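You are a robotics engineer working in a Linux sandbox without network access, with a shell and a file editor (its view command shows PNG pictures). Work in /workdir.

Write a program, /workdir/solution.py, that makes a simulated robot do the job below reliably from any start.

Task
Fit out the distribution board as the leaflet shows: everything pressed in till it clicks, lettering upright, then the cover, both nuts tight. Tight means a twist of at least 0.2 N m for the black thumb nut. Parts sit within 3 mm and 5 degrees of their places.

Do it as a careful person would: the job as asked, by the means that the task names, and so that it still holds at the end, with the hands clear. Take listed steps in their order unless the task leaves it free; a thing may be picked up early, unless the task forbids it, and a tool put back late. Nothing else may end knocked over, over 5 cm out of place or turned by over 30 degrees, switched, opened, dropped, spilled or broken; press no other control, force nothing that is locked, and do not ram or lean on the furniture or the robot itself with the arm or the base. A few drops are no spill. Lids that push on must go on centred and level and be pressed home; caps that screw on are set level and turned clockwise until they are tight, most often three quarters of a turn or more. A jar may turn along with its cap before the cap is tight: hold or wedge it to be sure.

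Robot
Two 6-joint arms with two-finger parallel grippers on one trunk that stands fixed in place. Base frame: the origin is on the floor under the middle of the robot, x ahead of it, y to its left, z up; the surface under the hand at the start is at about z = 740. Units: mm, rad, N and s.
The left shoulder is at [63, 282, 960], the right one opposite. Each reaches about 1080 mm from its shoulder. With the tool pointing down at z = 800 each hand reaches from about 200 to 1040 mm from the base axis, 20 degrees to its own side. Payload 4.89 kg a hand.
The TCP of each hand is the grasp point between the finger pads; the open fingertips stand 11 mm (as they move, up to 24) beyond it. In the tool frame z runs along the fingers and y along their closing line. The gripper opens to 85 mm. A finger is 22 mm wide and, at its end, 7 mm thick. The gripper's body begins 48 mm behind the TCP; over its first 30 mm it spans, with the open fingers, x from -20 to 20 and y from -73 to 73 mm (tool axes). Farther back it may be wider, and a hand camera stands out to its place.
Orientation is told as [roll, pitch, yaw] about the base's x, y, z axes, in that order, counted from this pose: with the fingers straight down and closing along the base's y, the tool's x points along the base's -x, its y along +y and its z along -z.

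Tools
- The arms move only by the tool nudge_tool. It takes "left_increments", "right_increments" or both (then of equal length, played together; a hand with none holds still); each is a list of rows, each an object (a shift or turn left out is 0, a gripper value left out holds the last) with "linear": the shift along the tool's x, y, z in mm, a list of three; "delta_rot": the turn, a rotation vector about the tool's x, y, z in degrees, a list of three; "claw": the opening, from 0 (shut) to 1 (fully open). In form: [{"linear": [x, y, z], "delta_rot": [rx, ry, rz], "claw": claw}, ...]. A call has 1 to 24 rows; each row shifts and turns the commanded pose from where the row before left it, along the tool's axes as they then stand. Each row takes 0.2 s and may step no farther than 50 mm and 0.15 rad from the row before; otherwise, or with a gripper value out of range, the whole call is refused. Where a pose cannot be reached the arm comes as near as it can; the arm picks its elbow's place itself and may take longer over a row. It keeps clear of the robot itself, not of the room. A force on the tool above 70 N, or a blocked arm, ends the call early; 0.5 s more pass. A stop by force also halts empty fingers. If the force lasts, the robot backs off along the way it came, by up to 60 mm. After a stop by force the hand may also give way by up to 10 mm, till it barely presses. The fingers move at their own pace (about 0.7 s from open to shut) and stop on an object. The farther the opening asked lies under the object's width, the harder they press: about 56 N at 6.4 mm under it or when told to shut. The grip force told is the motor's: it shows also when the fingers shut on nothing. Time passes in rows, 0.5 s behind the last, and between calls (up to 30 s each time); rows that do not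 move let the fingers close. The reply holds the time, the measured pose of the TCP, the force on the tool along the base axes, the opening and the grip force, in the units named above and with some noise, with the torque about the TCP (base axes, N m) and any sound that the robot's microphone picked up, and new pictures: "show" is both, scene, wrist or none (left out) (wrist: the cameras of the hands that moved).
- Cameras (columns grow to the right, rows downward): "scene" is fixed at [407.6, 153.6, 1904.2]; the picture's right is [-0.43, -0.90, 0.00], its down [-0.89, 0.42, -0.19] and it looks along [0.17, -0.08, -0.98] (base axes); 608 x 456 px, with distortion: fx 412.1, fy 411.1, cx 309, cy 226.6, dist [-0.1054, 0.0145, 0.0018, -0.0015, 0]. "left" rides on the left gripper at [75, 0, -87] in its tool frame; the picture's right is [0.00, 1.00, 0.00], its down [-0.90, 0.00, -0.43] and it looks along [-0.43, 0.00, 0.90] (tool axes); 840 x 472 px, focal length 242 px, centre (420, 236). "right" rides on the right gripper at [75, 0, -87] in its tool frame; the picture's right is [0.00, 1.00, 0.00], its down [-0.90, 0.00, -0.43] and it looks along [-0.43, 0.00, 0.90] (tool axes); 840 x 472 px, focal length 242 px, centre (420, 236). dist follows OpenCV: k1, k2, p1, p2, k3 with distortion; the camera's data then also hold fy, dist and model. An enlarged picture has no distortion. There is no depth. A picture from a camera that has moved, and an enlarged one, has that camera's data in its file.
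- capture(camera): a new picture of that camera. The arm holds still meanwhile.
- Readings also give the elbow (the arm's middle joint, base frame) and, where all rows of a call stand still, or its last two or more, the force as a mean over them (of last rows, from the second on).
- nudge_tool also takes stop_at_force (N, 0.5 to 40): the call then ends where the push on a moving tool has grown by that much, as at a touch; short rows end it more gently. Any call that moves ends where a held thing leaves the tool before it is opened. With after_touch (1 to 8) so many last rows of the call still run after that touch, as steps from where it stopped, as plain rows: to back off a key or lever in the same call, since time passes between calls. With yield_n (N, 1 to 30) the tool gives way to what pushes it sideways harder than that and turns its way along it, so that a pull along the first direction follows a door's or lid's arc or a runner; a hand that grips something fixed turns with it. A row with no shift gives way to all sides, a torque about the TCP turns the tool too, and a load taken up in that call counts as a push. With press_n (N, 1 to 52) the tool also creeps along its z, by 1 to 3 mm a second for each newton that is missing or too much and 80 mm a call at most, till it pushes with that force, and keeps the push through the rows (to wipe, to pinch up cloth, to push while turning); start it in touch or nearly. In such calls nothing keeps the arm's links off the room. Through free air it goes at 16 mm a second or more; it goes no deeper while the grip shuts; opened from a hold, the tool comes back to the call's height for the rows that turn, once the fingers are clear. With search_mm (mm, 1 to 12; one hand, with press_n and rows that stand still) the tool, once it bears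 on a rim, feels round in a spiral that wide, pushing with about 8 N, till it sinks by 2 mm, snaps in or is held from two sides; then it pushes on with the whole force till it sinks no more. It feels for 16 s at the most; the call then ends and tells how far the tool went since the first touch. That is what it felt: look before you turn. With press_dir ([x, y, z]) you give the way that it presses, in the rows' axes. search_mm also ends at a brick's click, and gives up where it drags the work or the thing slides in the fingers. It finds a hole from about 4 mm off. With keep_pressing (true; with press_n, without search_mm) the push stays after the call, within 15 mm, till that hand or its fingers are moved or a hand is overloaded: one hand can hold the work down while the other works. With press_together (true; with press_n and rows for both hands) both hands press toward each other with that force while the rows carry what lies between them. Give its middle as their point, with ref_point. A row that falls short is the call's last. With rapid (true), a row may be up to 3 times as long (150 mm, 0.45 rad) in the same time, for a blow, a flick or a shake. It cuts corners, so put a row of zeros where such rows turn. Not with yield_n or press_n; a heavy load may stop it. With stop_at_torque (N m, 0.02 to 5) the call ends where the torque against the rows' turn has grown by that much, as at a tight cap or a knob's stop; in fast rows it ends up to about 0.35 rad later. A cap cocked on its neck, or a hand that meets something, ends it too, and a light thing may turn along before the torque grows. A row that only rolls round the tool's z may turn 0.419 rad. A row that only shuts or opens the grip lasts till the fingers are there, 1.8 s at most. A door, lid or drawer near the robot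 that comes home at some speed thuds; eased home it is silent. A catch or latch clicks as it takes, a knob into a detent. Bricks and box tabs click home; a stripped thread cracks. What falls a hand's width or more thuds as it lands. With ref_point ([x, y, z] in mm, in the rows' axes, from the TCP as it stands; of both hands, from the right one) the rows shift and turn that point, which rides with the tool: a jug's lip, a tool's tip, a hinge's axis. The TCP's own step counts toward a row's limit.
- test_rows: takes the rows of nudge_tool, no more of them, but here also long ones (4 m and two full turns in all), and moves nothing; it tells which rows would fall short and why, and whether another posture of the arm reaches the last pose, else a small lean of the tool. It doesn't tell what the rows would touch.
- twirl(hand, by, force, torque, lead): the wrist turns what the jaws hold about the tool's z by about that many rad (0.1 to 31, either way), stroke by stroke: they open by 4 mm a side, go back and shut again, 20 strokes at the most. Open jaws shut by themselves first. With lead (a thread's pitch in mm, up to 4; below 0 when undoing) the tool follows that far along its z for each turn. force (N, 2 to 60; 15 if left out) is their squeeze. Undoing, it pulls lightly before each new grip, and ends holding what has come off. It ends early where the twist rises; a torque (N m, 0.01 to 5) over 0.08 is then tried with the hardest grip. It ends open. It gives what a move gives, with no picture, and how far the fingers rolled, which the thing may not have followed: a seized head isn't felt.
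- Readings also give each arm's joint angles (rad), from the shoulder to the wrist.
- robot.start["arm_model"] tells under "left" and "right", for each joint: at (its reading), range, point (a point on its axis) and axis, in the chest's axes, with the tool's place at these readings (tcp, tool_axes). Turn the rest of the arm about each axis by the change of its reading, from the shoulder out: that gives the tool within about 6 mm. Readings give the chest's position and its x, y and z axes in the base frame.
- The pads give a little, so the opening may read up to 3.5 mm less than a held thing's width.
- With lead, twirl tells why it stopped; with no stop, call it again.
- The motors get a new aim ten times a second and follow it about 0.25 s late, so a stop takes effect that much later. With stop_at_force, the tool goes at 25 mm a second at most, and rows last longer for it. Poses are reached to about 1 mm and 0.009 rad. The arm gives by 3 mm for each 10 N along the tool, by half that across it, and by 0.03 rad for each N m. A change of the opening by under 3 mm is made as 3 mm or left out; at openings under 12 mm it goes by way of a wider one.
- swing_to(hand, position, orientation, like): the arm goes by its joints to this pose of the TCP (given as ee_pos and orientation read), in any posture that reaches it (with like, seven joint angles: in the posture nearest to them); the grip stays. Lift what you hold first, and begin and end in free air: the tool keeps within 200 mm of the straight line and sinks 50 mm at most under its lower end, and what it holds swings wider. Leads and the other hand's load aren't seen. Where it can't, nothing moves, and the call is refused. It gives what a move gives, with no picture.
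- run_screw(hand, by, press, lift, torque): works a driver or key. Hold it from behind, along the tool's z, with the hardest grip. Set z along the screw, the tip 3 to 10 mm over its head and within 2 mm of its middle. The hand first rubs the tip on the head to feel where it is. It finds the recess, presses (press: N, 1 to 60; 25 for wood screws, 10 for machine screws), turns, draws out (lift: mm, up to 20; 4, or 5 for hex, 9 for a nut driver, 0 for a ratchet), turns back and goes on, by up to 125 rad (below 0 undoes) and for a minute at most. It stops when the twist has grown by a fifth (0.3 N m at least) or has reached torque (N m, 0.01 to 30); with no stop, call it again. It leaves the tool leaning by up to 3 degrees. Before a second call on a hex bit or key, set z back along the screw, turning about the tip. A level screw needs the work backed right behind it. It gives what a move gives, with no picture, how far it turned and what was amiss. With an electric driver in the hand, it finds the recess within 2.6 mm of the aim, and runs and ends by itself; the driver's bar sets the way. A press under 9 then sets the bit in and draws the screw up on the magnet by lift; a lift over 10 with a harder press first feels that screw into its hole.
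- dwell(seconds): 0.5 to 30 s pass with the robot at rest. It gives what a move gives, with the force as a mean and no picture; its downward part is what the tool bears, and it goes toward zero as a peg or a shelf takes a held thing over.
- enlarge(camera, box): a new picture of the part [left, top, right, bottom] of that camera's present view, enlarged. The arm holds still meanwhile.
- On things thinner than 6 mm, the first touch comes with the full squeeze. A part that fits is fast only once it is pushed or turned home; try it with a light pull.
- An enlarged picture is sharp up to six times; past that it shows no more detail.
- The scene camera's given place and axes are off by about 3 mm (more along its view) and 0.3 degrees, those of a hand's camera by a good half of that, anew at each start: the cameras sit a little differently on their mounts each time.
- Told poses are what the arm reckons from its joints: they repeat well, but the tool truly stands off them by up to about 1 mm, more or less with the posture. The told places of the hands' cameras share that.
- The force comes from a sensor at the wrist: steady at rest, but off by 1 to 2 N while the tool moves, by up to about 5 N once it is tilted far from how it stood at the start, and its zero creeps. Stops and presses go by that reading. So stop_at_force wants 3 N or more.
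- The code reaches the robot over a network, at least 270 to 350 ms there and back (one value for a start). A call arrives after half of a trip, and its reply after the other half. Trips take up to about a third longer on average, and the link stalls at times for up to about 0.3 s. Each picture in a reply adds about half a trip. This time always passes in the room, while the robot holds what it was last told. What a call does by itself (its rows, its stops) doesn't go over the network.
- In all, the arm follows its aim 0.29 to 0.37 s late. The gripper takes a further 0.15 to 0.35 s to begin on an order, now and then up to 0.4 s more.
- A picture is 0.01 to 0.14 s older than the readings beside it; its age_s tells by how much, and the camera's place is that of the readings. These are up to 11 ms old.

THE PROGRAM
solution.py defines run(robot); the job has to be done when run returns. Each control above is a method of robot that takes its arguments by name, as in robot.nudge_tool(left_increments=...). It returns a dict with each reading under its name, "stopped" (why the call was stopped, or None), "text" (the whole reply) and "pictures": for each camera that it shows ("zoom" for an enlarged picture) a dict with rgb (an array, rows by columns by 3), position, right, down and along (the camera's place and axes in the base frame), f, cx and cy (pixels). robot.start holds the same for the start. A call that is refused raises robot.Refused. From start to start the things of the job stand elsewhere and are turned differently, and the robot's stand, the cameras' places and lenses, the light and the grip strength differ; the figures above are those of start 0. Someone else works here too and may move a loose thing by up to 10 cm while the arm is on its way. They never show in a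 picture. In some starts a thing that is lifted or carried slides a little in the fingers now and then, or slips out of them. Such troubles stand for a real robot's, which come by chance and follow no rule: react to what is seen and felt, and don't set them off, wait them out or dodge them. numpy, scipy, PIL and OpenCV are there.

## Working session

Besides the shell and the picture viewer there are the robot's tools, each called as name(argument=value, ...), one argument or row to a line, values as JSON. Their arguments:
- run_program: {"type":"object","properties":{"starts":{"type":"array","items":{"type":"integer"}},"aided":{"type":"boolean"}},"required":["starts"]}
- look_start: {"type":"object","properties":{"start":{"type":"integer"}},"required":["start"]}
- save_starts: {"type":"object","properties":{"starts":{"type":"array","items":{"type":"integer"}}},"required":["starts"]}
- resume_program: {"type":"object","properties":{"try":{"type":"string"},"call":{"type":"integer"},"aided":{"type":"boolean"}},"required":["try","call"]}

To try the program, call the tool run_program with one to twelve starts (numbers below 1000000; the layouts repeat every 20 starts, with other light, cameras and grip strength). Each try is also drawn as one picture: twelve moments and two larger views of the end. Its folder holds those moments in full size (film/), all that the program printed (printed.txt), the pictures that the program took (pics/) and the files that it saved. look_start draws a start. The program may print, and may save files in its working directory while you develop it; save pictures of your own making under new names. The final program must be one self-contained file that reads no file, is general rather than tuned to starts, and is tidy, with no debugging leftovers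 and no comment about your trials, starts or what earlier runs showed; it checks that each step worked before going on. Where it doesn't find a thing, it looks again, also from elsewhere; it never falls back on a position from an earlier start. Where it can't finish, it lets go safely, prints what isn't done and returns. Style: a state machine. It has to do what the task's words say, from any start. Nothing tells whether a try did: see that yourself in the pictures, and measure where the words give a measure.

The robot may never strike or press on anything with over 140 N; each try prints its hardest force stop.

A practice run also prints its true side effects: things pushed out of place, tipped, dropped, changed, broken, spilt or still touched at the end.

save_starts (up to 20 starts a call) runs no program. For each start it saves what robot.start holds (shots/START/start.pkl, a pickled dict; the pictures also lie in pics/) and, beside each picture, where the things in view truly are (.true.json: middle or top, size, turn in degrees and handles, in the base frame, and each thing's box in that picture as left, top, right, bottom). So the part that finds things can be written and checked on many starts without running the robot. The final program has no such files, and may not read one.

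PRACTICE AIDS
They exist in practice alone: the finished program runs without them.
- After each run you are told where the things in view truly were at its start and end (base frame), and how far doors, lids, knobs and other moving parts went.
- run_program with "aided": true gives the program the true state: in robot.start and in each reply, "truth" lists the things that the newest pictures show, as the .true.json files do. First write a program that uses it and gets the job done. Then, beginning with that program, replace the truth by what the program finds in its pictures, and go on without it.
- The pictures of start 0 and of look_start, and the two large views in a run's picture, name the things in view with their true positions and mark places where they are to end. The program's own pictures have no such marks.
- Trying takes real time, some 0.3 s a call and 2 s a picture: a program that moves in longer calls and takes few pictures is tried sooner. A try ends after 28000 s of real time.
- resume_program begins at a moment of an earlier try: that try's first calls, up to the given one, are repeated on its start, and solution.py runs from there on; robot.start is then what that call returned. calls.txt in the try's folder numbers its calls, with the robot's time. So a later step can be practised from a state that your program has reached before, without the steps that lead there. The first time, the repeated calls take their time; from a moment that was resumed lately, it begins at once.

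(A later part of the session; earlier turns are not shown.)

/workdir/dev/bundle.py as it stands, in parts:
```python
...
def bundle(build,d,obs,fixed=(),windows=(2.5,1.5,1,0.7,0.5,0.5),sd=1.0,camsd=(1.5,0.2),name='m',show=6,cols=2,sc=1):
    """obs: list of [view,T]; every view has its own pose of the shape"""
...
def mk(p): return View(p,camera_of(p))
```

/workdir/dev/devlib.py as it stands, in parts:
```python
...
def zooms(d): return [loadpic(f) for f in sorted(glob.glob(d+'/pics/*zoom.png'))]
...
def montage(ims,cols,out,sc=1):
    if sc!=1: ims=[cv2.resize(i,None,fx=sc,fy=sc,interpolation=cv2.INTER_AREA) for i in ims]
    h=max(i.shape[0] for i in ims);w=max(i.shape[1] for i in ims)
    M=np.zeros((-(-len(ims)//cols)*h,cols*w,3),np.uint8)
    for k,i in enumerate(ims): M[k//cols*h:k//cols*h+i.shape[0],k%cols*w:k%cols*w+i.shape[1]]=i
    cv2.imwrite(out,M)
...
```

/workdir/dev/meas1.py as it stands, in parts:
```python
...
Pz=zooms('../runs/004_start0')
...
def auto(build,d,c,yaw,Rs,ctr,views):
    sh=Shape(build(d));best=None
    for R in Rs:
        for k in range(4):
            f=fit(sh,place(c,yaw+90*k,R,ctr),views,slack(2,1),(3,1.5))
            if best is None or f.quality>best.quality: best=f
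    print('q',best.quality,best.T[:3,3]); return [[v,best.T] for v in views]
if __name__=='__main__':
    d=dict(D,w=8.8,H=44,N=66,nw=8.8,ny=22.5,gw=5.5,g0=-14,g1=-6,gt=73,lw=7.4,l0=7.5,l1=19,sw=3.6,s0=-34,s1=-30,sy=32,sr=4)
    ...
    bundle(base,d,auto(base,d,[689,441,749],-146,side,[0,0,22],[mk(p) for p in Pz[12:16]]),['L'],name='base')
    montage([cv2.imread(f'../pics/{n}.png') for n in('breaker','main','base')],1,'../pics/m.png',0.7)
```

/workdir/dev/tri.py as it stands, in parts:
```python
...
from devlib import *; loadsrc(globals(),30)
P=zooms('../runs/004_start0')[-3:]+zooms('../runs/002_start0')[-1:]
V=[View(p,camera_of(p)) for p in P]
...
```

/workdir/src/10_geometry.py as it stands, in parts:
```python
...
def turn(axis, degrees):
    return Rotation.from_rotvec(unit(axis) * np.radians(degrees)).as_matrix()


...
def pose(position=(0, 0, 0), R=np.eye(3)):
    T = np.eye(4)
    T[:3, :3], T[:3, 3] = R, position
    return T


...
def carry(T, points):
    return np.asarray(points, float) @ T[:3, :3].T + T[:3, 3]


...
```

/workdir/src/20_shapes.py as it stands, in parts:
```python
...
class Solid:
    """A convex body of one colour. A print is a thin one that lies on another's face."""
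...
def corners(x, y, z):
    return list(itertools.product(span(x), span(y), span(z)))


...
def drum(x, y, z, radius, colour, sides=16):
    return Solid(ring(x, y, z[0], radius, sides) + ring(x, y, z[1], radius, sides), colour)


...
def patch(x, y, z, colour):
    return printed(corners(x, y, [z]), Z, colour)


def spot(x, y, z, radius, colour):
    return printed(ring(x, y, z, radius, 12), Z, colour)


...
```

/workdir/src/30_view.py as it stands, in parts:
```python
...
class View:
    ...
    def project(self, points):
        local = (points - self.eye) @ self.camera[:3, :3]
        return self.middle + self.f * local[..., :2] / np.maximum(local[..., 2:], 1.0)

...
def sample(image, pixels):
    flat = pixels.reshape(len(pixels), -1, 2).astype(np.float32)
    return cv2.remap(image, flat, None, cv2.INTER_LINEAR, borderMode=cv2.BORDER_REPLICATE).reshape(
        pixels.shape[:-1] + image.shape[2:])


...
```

View /workdir/pics/m.png

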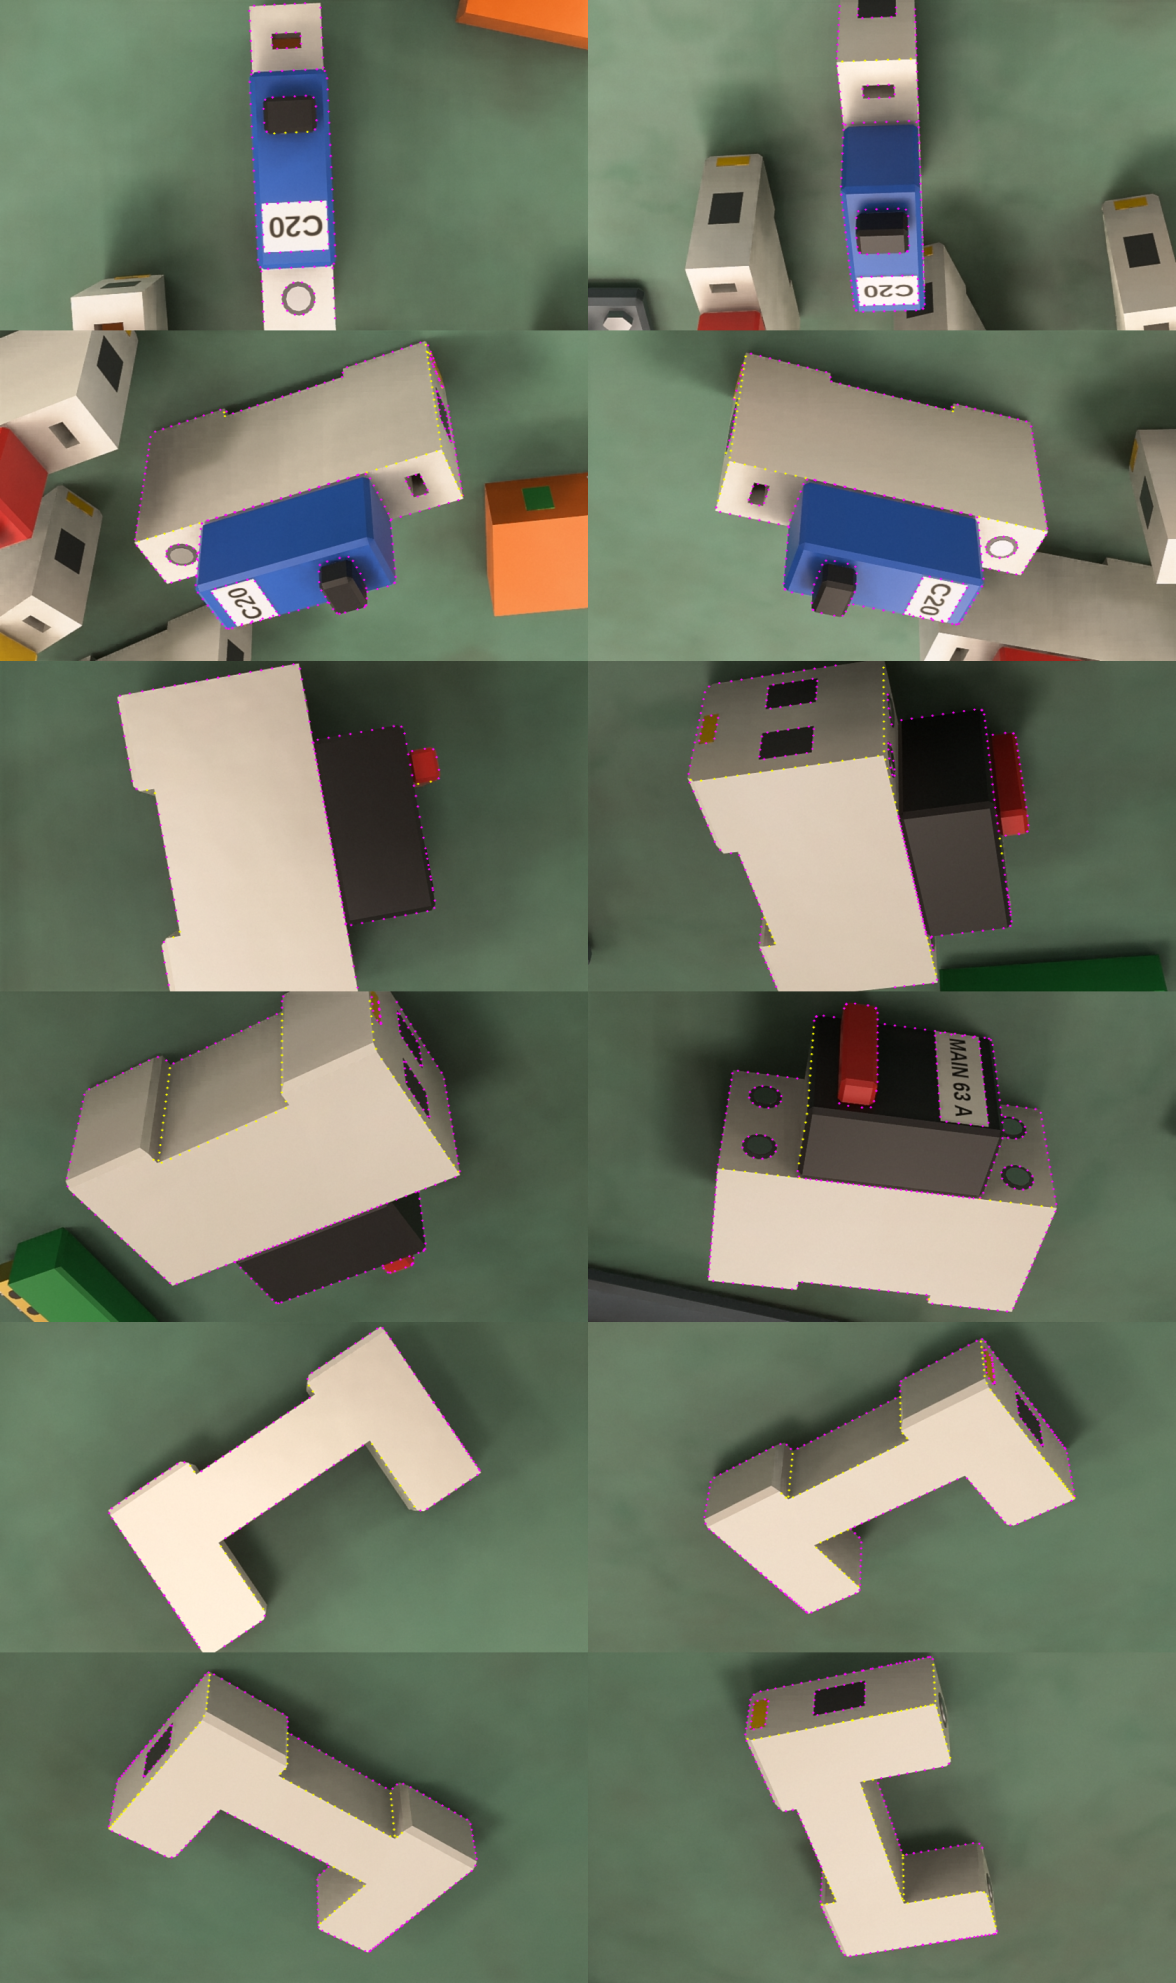

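```bash
cd /workdir/dev; cat > meas2.py <<'E'
from meas1 import *
def frame(x,y,z,t,colour,cx=0,cy=0):
    return [box((cx-x,cx+x),(cy+y-t,cy+y),z,colour),box((cx-x,cx+x),(cy-y,cy-y+t),z,colour),
            box((cx-x,cx-x+t),(cy-y,cy+y),z,colour),box((cx+x-t,cx+x),(cy-y,cy+y),z,colour)]
def board(d):
    F=d['F'];J=d['J']
    S=[box(d['jx'],d['jy'],(0,J),SLATE),box(d['tx'],d['ty'],(J,F),WHITE)]
    S+=frame(d['tx'],d['ty'],(J,d['th']),d['tt'],WHITE)
    S+=frame(d['lx'],d['ly'],(d['th']-1,d['lh']),d['lt'],WHITE)
    for s in(-1,1):
        S.append(box(sorted((s*d['s0'],s*d['s1'])),d['sy'],(F,d['sh']),BLACK))
        S.append(box(d['s0'],sorted((s*d['r0'],s*d['r1'])),(d['rh']-1,d['rh']),METAL))
        S+=frame(d['px'],d['py'],(F,d['ph']),d['pt'],WHITE,s*d['pcx'],d['pcy'])
        S.append(patch((s*d['pcx']-d['nw'],s*d['pcx']+d['nw']),(d['n0'],d['n1']),F,GREEN if s>0 else BLUE))
        S.append(drum(s*d['ux'],d['uy'],(F,d['uh']),d['ur'],WHITE))
        S.append(drum(s*d['ux'],d['uy'],(d['uh'],d['vh']),d['vr'],METAL))
    S.append(patch(d['bx'],(d['b0'],d['b1']),J,WHITE))
    return S
def cover(d):
    H=d['H'];x,y=d['x'],d['y'];wx,wy=d['wx'],d['wy']
    S=frame(x,y,(0,H),2.5,WHITE)
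    z=(H-d['t'],H)
    S+=[box(x,(wy,y),z,WHITE),box(x,(-y,-wy),z,WHITE),box((-x,-wx),y,z,WHITE),box((wx,x),y,z,WHITE)]
    S+=[box(d['hx'],(d['h0'],d['h1']),(H-2,d['hh']),GREY,1.5),patch(d['lx'],(d['l0'],d['l1']),H,YELLOW)]
    S+=[spot(s*d['ux'],d['uy'],H,d['ur'],BLACK) for s in(-1,1)]
    return S
def bar(d):
    c=d['c']
    S=[Solid(corners(d['x']-c,d['y']-c,[0])+corners(d['x'],d['y'],(c,d['H'])),GREEN),box(d['bx'],d['by'],(d['H'],d['B']),METAL)]
    S+=[drum(k*d['p'],0,(d['B'],d['S']),d['sr'],METAL,8) for k in range(-3,4)]
    return S
def cart(d):
    H=d['H']
    return [box(d['x'],d['y'],(0,H),ORANGE,d['c']),patch(d['lw'],(d['l0'],d['l1']),H,WHITE),patch(d['gw'],(d['g0'],d['g1']),H,GREEN)]
def bus(d):
    H=d['H']
    S=[box(d['x'],(d['y0'],d['y1']),(d['z0'],H),GREY),box(d['bx'],(d['by'],d['y0']),(d['bz'],H),GREY),patch(d['sx'],d['sy'],H,METAL)]
    S+=[box((k*d['p']-d['pw'],k*d['p']+d['pw']),d['pt'],(0,d['z0']),METAL) for k in range(-2,3)]
    return S
def nut(d):
    return [drum(0,0,(d['z0'],d['H']),d['r'],BLACK,24),drum(0,0,(0,d['z0']),d['r0'],BLACK),spot(0,0,d['H'],d['b'],METAL)]
if __name__=='__main__':
    Pr=zooms('../runs/005_start0');I=[np.eye(3)]
    d=dict(J=6,F=14,jx=135,jy=110,tx=115,ty=93,th=27,tt=3,lx=112,ly=90,lh=33,lt=2,s0=81.5,s1=88,sy=21,sh=36,r0=12.5,r1=17.5,rh=21.5,px=39,py=11.3,ph=19,pt=2.5,pcx=45,pcy=67,nw=10,n0=44.5,n1=54.5,ux=96.5,uy=-65.5,uh=73,ur=8,vh=88,vr=3,bx=55,b0=-107,b1=-97)
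    T=pose([705.7,11,740],turn(Z,-90))
    obs=[[mk(p),T] for p in Pz[-3:]+zooms('../runs/002_start0')[-1:]]+[[mk(zooms('../data/s0')[k]),T] for k in(8,10,12)]
    d=bundle(board,d,obs,['jx'],name='board',sd=2,show=4)
    d=dict(H=47,x=115,y=93,wx=82,wy=23.5,t=2.5,hx=30,h0=39,h1=51,hh=65,lx=42,l0=60,l1=78,ux=96.5,uy=-65.5,ur=4)
    bundle(cover,d,auto(cover,d,[597,-326,772.5],31,I,[0,0,32.5],[mk(p) for p in Pr[0:4]]),['x'],name='cover',sd=2,windows=(4,3,2,1.5,1,0.7,0.5),show=2)
    d=dict(c=1,x=35,y=8,H=16.5,bx=32.5,by=4.5,B=24,p=9,S=26,sr=2.6)
    bundle(bar,d,auto(bar,d,[832,291,748],97,[turn(X,90)],[0,0,13],[mk(p) for p in Pz[16:20]]),['x'],name='bar',show=2)
    d=dict(x=8.5,y=22.4,H=44,c=1,lw=7.3,l0=7.5,l1=17,gw=4.5,g0=-13,g1=-5)
    bundle(cart,d,auto(cart,d,[439,302,748.5],78,[turn(Y,90),turn(Y,-90)],[0,0,22],[mk(p) for p in Pz[0:4]]),['H'],name='cart',show=0+3,cols=3,sc=2/3)
    d=dict(H=20,x=43,y0=-7,y1=7,z0=8,bx=16,by=-27,bz=0,sx=39,sy=1.5,p=18,pw=2.5,pt=1)
    bundle(bus,d,auto(bus,d,[915,-333,750],46,I,[0,-10,10],[mk(p) for p in Pr[4:8]]),['p'],name='bus',sd=2,show=4)
    d=dict(z0=2,H=16,r=12.6,r0=9,b=4.8)
    bundle(nut,d,auto(nut,d,[806,-369,748],0,I,[0,0,8],[mk(p) for p in Pr[8:10]]),['H'],name='nut',show=2)
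    montage([cv2.imread(f'../pics/board.png')],1,'../pics/m.png',1)
    cv2.imwrite('../pics/m2.png',cv2.resize(np.vstack([cv2.imread(f'../pics/{n}.png')[:,:1680] for n in('cover','bar','cart','bus','nut')]),None,fx=.65,fy=.65,interpolation=cv2.INTER_AREA))
E
time python3 meas2.py
```

```text
board J=6.46(0.11), F=10.49(0.13), jy=110.57(0.05), tx=116.77(0.04), ty=94.41(0.04), th=26.62(0.11), tt=2.99(0.08), lx=113.47(0.06), ly=91.20(0.05), lh=30.22(0.11), lt=2.97(0.05), s0=82.66(0.07), s1=90.34(0.05), sy=20.19(0.05), sh=34.67(0.15), r0=12.68(0.03), r1=17.80(0.02), rh=18.49(0.12), px=39.14(0.05), py=11.80(0.04), ph=16.56(0.15), pt=2.08(0.06), pcx=45.71(0.04), pcy=68.96(0.06), nw=10.02(0.07), n0=45.85(0.10), n1=55.79(0.11), ux=98.46(0.05), uy=-66.91(0.05), uh=71.71(0.14), ur=8.24(0.03), vh=84.91(0.16), vr=3.00(0.03), bx=55.89(0.08), b0=-109.57(0.05), b1=-99.21(0.05)
  view offsets [ 1.5  0.5 -2.4] [ 3.9  0.4 -0.2] [ 2.2 -3.6 -0.4] [ 1.5  3.4 -2.1] [ 3.2  1.3 -1.8] [ 2.7  1.3 -0.6] [ 2.5  1.3 -0.9]
q 0.5625442851692375 [ 597.76 -324.24  740.86]
cover H=47.30(0.07), y=93.03(0.02), wx=81.62(0.04), wy=23.24(0.02), t=0.01(0.02), hx=29.70(0.10), h0=36.17(0.07), h1=49.78(0.09), hh=65.10(0.13), lx=39.87(0.08), l0=63.01(0.06), l1=80.78(0.05), ux=96.90(0.08), uy=-65.90(0.09), ur=3.99(0.06)
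  view offsets [-0.5  0.1  1.2] [-1.4  0.2  0.7] [-1.9 -2.2  0.4] [0.4 0.9 0.2]
q 0.4728351849033633 [820.6  290.73 750.04]
bar c=0.53(0.21), y=7.90(0.07), H=17.71(0.10), bx=32.37(0.08), by=4.78(0.12), B=25.00(0.11), p=9.00(1.00), S=26.00(1.00), sr=2.60(1.00)
  view offsets [ 0.7 -0.2 -1. ] [-0.1  0.2 -0.3] [-1.3 -0.3  0.1] [-0.6 -0.1  0.4]
q 0.6283325445653889 [443.92 324.52 750.48]
cart x=9.43(0.11), y=22.51(0.04), c=1.22(0.13), lw=6.76(0.12), l0=7.45(0.12), l1=16.48(0.12), gw=4.44(0.14), g0=-11.92(0.14), g1=-3.98(0.14)
  view offsets [ 1.5 -0.2 -2.2] [ 0.6 -0.2 -0.8] [-0.3 -0.7 -0.5] [ 0.7 -0.6 -0.4]
q 0.4729014084507042 [ 909.44 -324.23  741.1 ]
bus H=19.41(0.16), x=43.14(0.11), y0=-7.99(0.05), y1=8.12(0.04), z0=8.26(0.16), bx=18.07(0.06), by=-26.02(0.08), bz=-0.76(0.26), sx=40.18(0.15), sy=1.55(0.02), pw=2.57(0.07), pt=3.24(0.15)
  view offsets [-0.8 -0.7  0.5] [ 0.3 -0.4  0.2] [-2.  -2.2  0.1] [ 1.2 -1.  -0.3]
q 0.5714285714285714 [ 805.38 -368.72  739.9 ]/workdir/src/30_view.py:103: RuntimeWarning: Mean of empty slice.
  reach = max(window * view.scale(points.mean(0)), 2.0)
numpy/_core/_methods.py:136: RuntimeWarning: invalid value encountered in divide
  ret = um.true_divide(
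Traceback (most recent call last):
  File "/workdir/dev/meas2.py", line 57, in <module>
    bundle(nut,d,auto(nut,d,[806,-369,748],0,I,[0,0,8],[mk(p) for p in Pr[8:10]]),['H'],name='nut',show=2)
    ~~~~~~^^^^^^^^^^^^^^^^^^^^^^^^^^^^^^^^^^^^^^^^^^^^^^^^^^^^^^^^^^^^^^^^^^^^^^^^^^^^^^^^^^^^^^^^^^^^^^^^
  File "/workdir/dev/bundle.py", line 29, in bundle
    l=outline(v,sh,T);off,w=find_edges(l,T,win);pts,_,nr=l.place(T)
                            ~~~~~~~~~~^^^^^^^^^
  File "/workdir/src/30_view.py", line 105, in find_edges
    steps = np.arange(-np.ceil(reach / pace) - 2, np.ceil(reach / pace) + 3) * pace
            ~~~~~~~~~^^^^^^^^^^^^^^^^^^^^^^^^^^^^^^^^^^^^^^^^^^^^^^^^^^^^^^^
ValueError: arange: cannot compute length

real	0m8.323s
user	0m12.906s
sys	0m0.427s
```

View /workdir/pics/m.png

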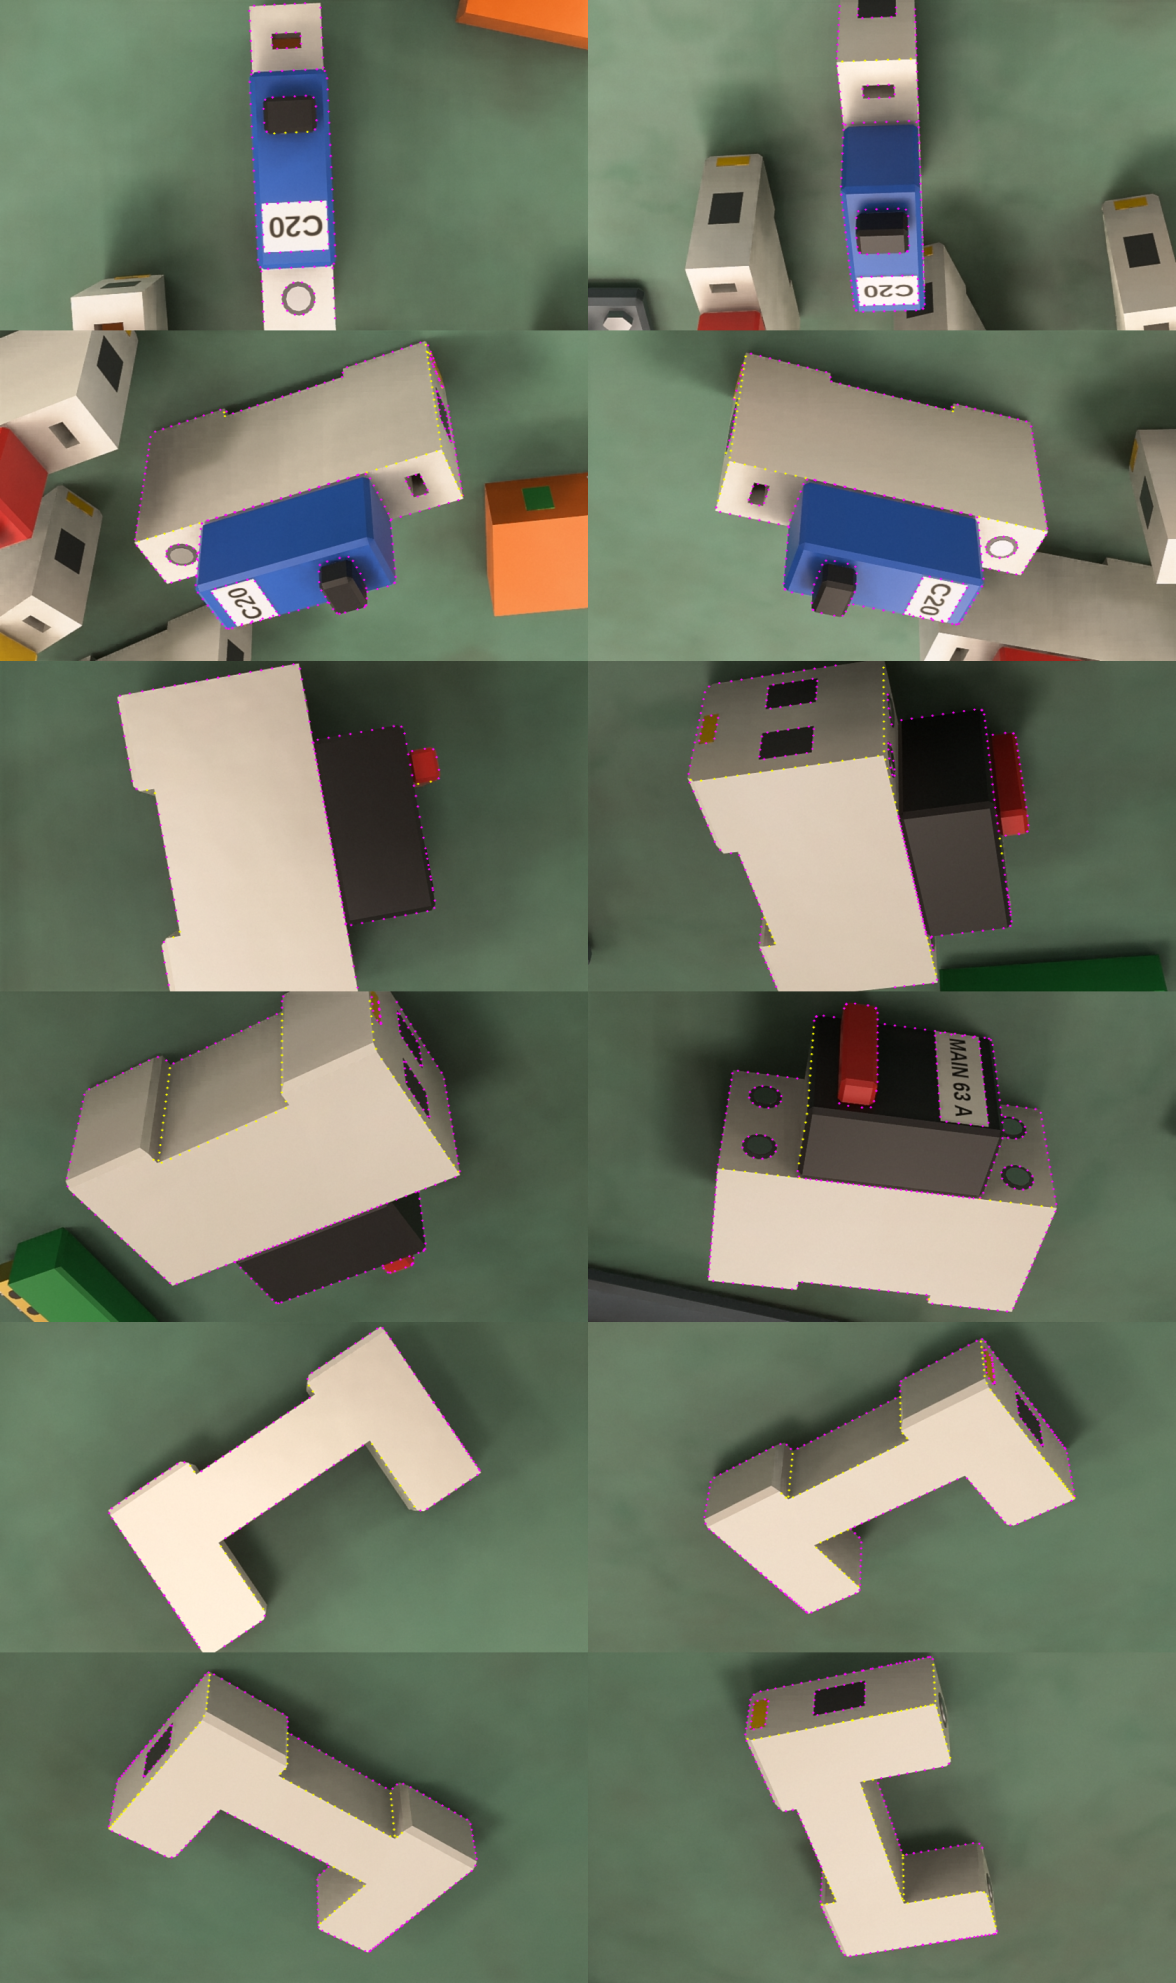

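View /workdir/pics/m2.png

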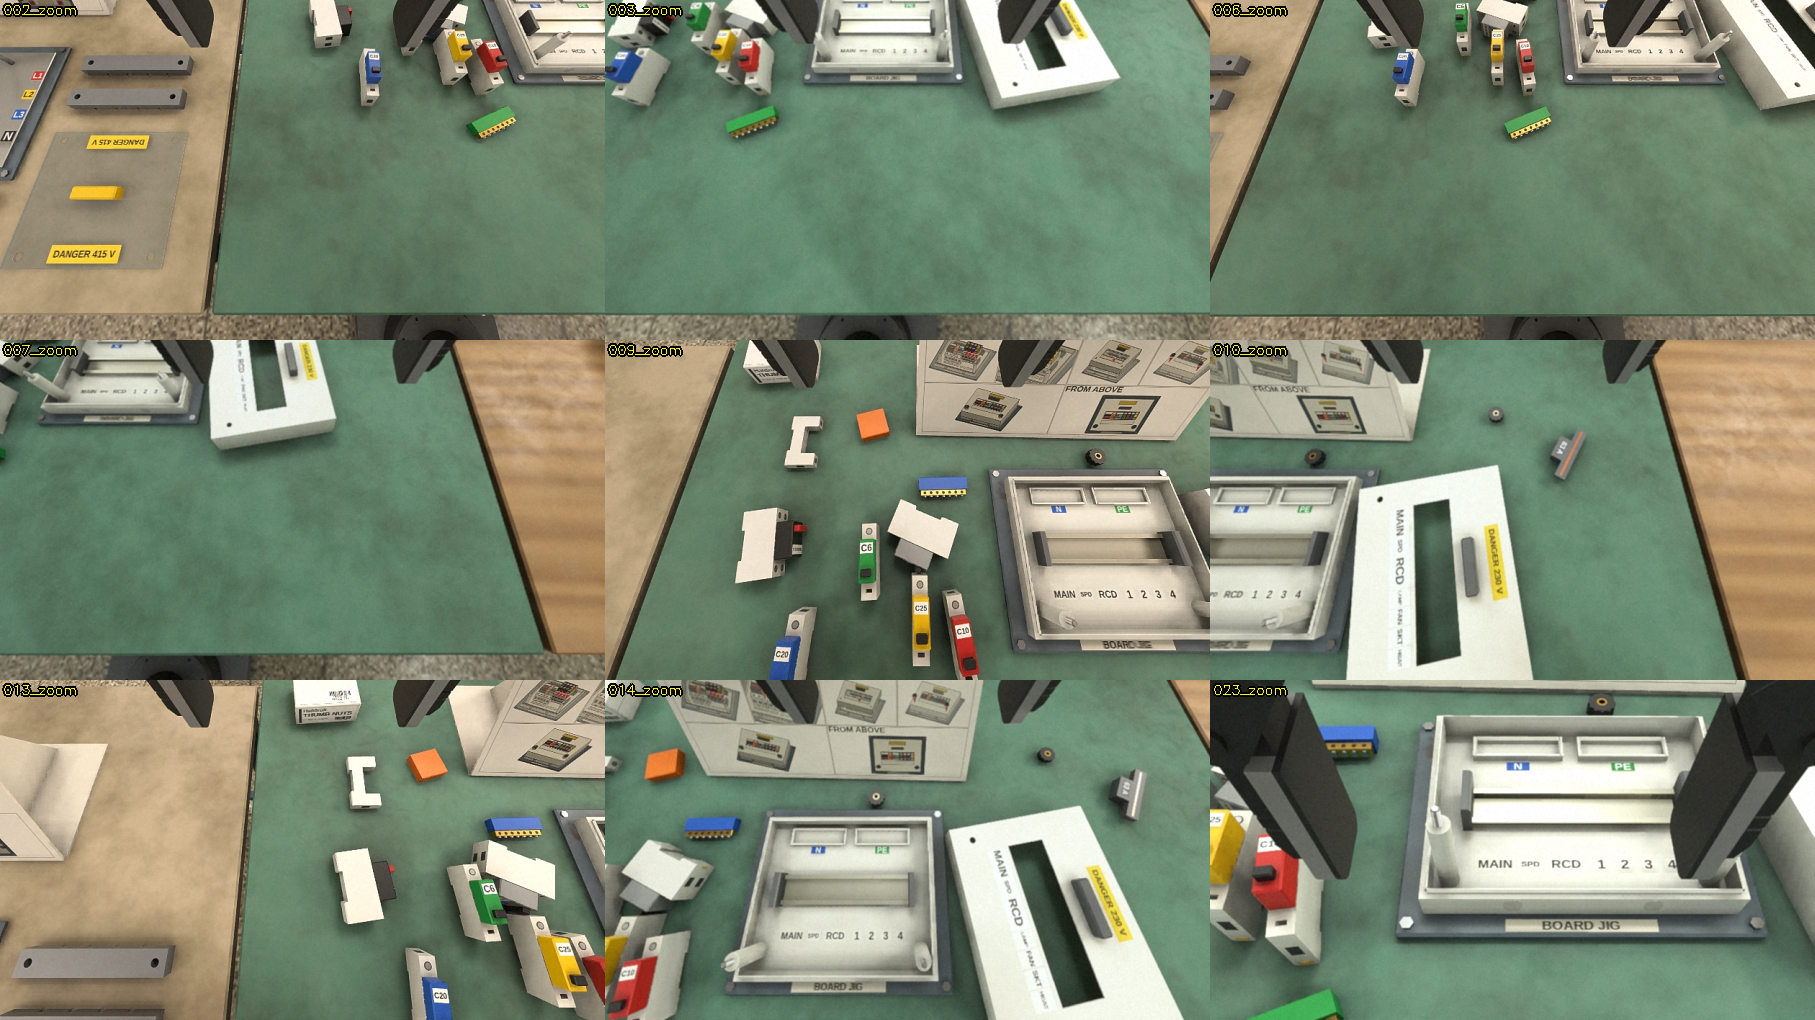

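```bash
cd /workdir/dev; python3 - <<'E'
import re
s=open('meas2.py').read()
s=re.sub(r"d=dict\(J=6,.*\n","d=dict(J=6,F=10,jx=133,jy=109,tx=115,ty=93,th=26,tt=3,lx=111.8,ly=89.8,lh=30,lt=2.5,s0=81.4,s1=89,sy=20,sh=34,r0=12.5,r1=17.5,rh=17.5,px=38.5,py=11.5,ph=16,pt=2.5,pcx=45,pcy=68,nw=10,n0=45,n1=55,ux=97,uy=-66,uh=70.5,ur=8,vh=83.5,vr=3,bx=55,b0=-108,b1=-98)\n",s)
s=s.replace("T=pose([705.7,11,740]","T=pose([707.5,12,741]").replace("bundle(board,d,obs,['jx']","bundle(board,d,obs,['tx','J']")
s=s.replace("d=dict(z0=2,H=16,r=12.6,r0=9,b=4.8)","d=dict(z0=2,H=16,r=12.6,r0=9,b=4.6)").replace("['H'],name='nut',","['H'],name='nut',windows=(1.5,1,0.7),")
s=s.replace("d=dict(x=8.5,y=22.4,H=44,c=1,lw=7.3,l0=7.5,l1=17,gw=4.5,g0=-13,g1=-5)","d=dict(x=8.6,y=22.4,H=44,c=1,lw=7,l0=7.5,l1=16.5,gw=4,g0=-12,g1=-4)").replace("['H'],name='cart'","['H','x'],name='cart'")
s=s.replace("d=dict(H=20,x=43,y0=-7,y1=7,z0=8,bx=16,by=-27,bz=0,sx=39,sy=1.5,p=18,pw=2.5,pt=1)","d=dict(H=20,x=43,y0=-8,y1=8,z0=8,bx=18,by=-26,bz=0,sx=40,sy=1.5,p=18,pw=2.5,pt=1)").replace("['p'],name='bus'","['p','H'],name='bus'").replace("I,[0,-10,10]","I,[0,-9,10]")
s=s.replace("    bundle(nut,","    if 0:bundle(nut,").replace("('cover','bar','cart','bus','nut')","('bar','cart','bus')").replace("'../pics/m.png',1)","'../pics/m.png',0.9)").replace("fx=.65,fy=.65","fx=.6,fy=.6")
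open('meas2.py','w').write(s)
E
python3 meas2.py | grep -v 'view off'
```

```text
board F=9.90(0.09), jx=132.96(0.04), jy=109.06(0.04), ty=93.08(0.03), th=25.98(0.05), tt=3.49(0.08), lx=111.33(0.04), ly=89.71(0.05), lh=29.05(0.05), lt=2.30(0.04), s0=81.49(0.06), s1=88.98(0.04), sy=19.93(0.05), sh=33.83(0.10), r0=12.52(0.03), r1=17.54(0.02), rh=17.71(0.06), px=38.56(0.05), py=11.62(0.04), ph=15.97(0.09), pt=2.24(0.06), pcx=45.00(0.04), pcy=67.96(0.06), nw=9.87(0.07), n0=45.23(0.09), n1=55.02(0.11), ux=96.96(0.04), uy=-66.01(0.05), uh=70.47(0.10), ur=8.09(0.03), vh=83.46(0.12), vr=2.97(0.03), bx=55.07(0.08), b0=-107.99(0.04), b1=-97.80(0.04)
q 0.5625442851692375 [ 597.76 -324.24  740.86]
cover H=47.30(0.07), y=93.03(0.02), wx=81.62(0.04), wy=23.24(0.02), t=0.01(0.02), hx=29.70(0.10), h0=36.17(0.07), h1=49.78(0.09), hh=65.10(0.13), lx=39.87(0.08), l0=63.01(0.06), l1=80.78(0.05), ux=96.90(0.08), uy=-65.90(0.09), ur=3.99(0.06)
q 0.4728351849033633 [820.6  290.73 750.04]
bar c=0.53(0.21), y=7.90(0.07), H=17.71(0.10), bx=32.37(0.08), by=4.78(0.12), B=25.00(0.11), p=9.00(1.00), S=26.00(1.00), sr=2.60(1.00)
q 0.664073662486109 [443.91 324.49 750.36]
cart y=22.46(0.04), c=0.19(0.06), lw=7.10(0.17), l0=7.34(0.11), l1=16.35(0.11), gw=3.98(0.20), g0=-11.95(0.14), g1=-4.05(0.14)
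q 0.6428406732764583 [ 909.33 -324.24  741.1 ]
bus x=43.14(0.11), y0=-8.00(0.05), y1=8.11(0.04), z0=8.85(0.06), bx=18.08(0.06), by=-26.05(0.08), bz=-0.12(0.22), sx=40.18(0.15), sy=1.55(0.02), pw=2.64(0.09), pt=2.61(0.13)
```

View /workdir/pics/m.png

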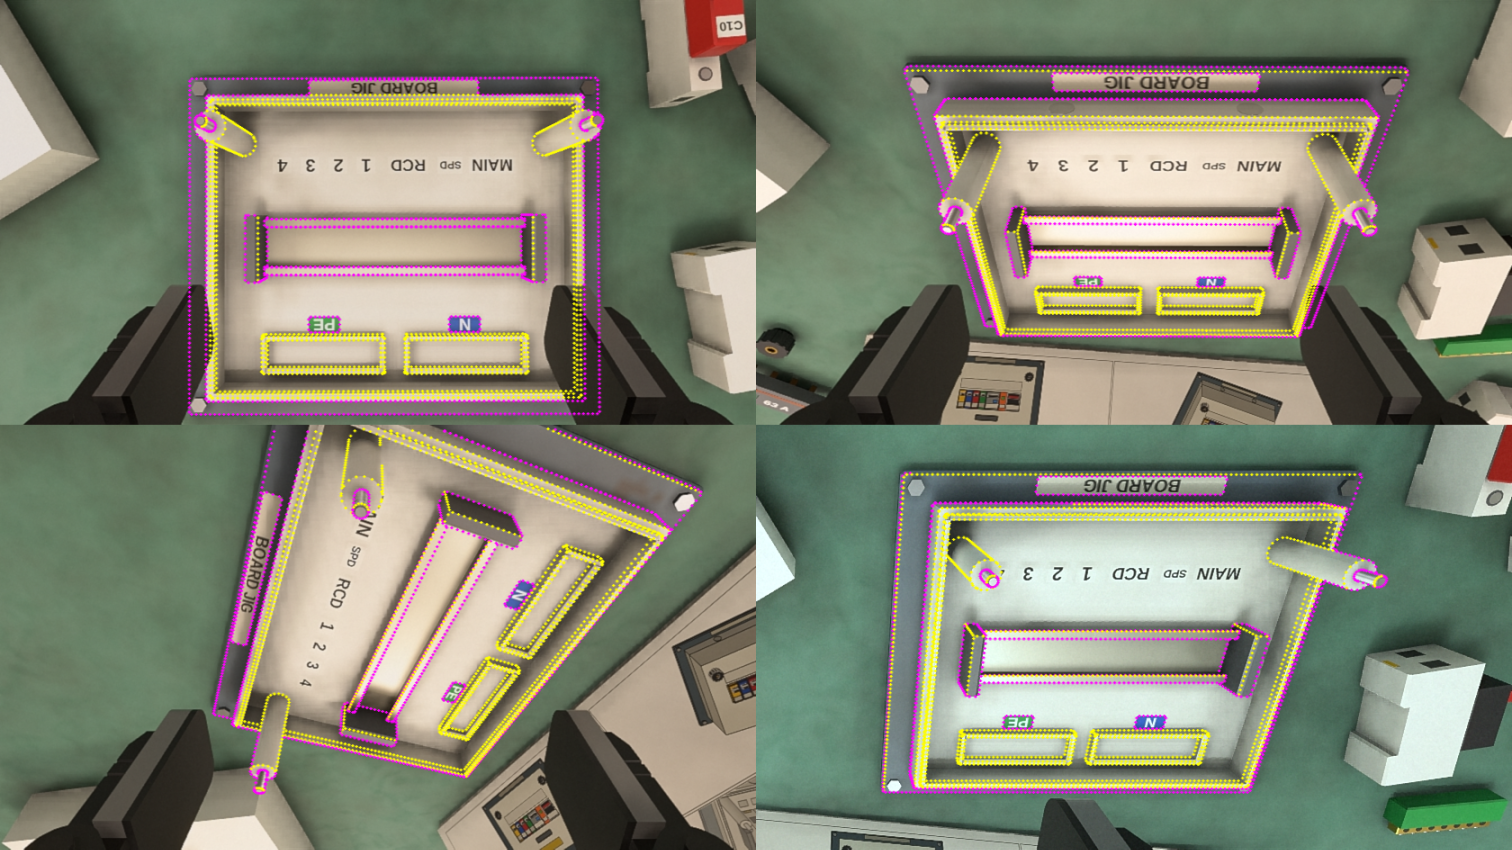

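View /workdir/pics/m2.png

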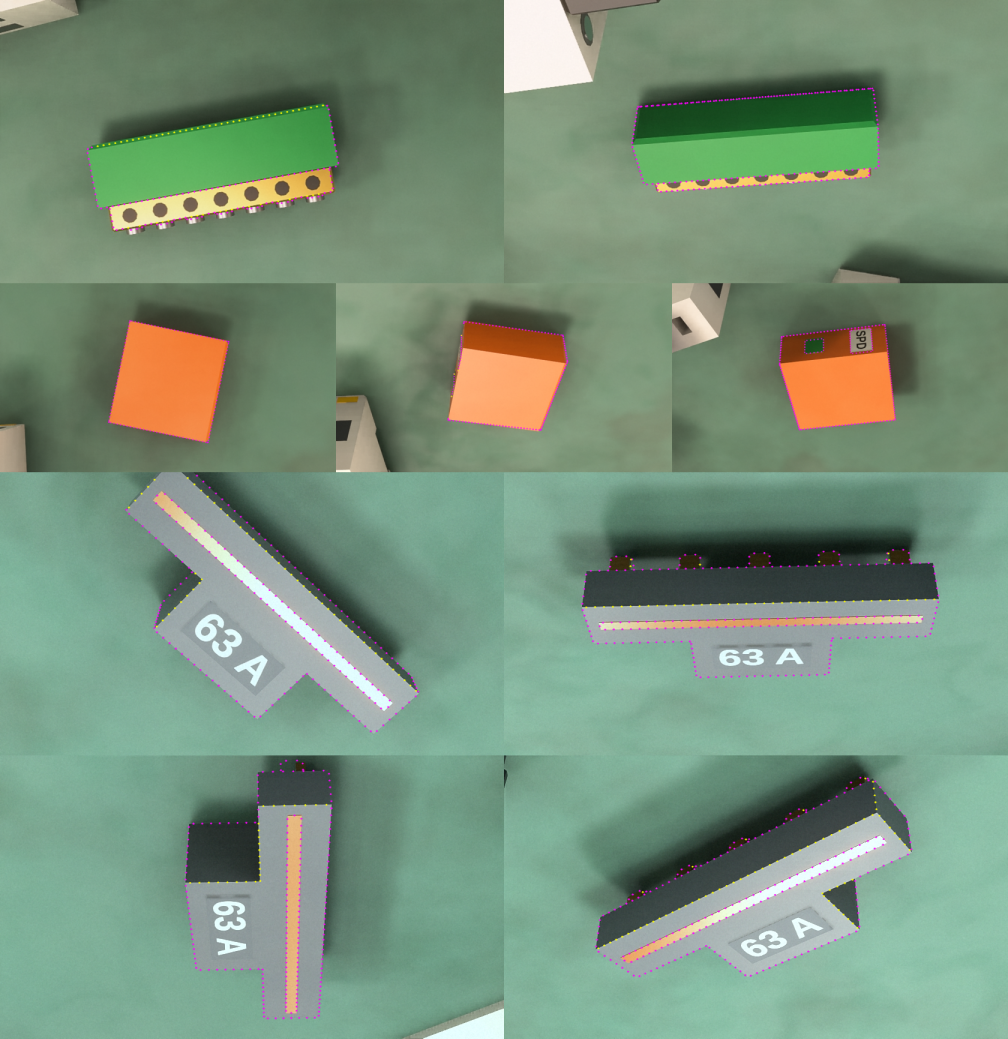

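```bash
cd /workdir/dev; cat > grip.py <<'E'
from bundle import *
Pr=zooms('../runs/005_start0')[10:]
R0=np.diag([-1.,1,-1]);ims=[]
for p,yaw,ax in zip([Pr[0],Pr[1],Pr[2],Pr[3]],[0,90,90,90],[0,1,1,1]):
    v=mk(p);T=pose([600,150,950],turn(Z,yaw)@R0);k=2.2
    a,z=np.meshgrid(np.arange(-100,110,1/k),np.arange(-260,40,1/k))
    P=np.zeros(a.shape+(3,));P[...,ax]=a;P[...,2]=z
    im=sample(v.rgb,v.project(carry(T,P)))[:,:,::-1].copy()
    im=(255*(im/255.)**0.6).astype(np.uint8)
    for g in range(-100,110,20): cv2.line(im,(int((g+100)*k),0),(int((g+100)*k),999),(0,0,255) if g==0 else(0,255,255),1);cv2.putText(im,str(g),(int((g+100)*k)+1,650),0,.33,(0,0,255))
    for g in range(-260,40,20): cv2.line(im,(0,int((g+260)*k)),(999,int((g+260)*k)),(0,0,255) if g==0 else(0,255,255),1);cv2.putText(im,str(g),(0,int((g+260)*k)-2),0,.4,(0,0,255))
    ims.append(im)
f=[(255*(zooms(f'../data/s{i}')[11]['rgb'][:,:,::-1]/255.)**0.6).astype(np.uint8) for i in(0,4)]
top=np.hstack(ims);bot=np.hstack(f);bot=cv2.resize(bot,(top.shape[1],int(bot.shape[0]*top.shape[1]/bot.shape[1])))
cv2.imwrite('../pics/m.png',np.vstack([top,bot]))
E
python3 grip.py
```

```text
(no output)
```

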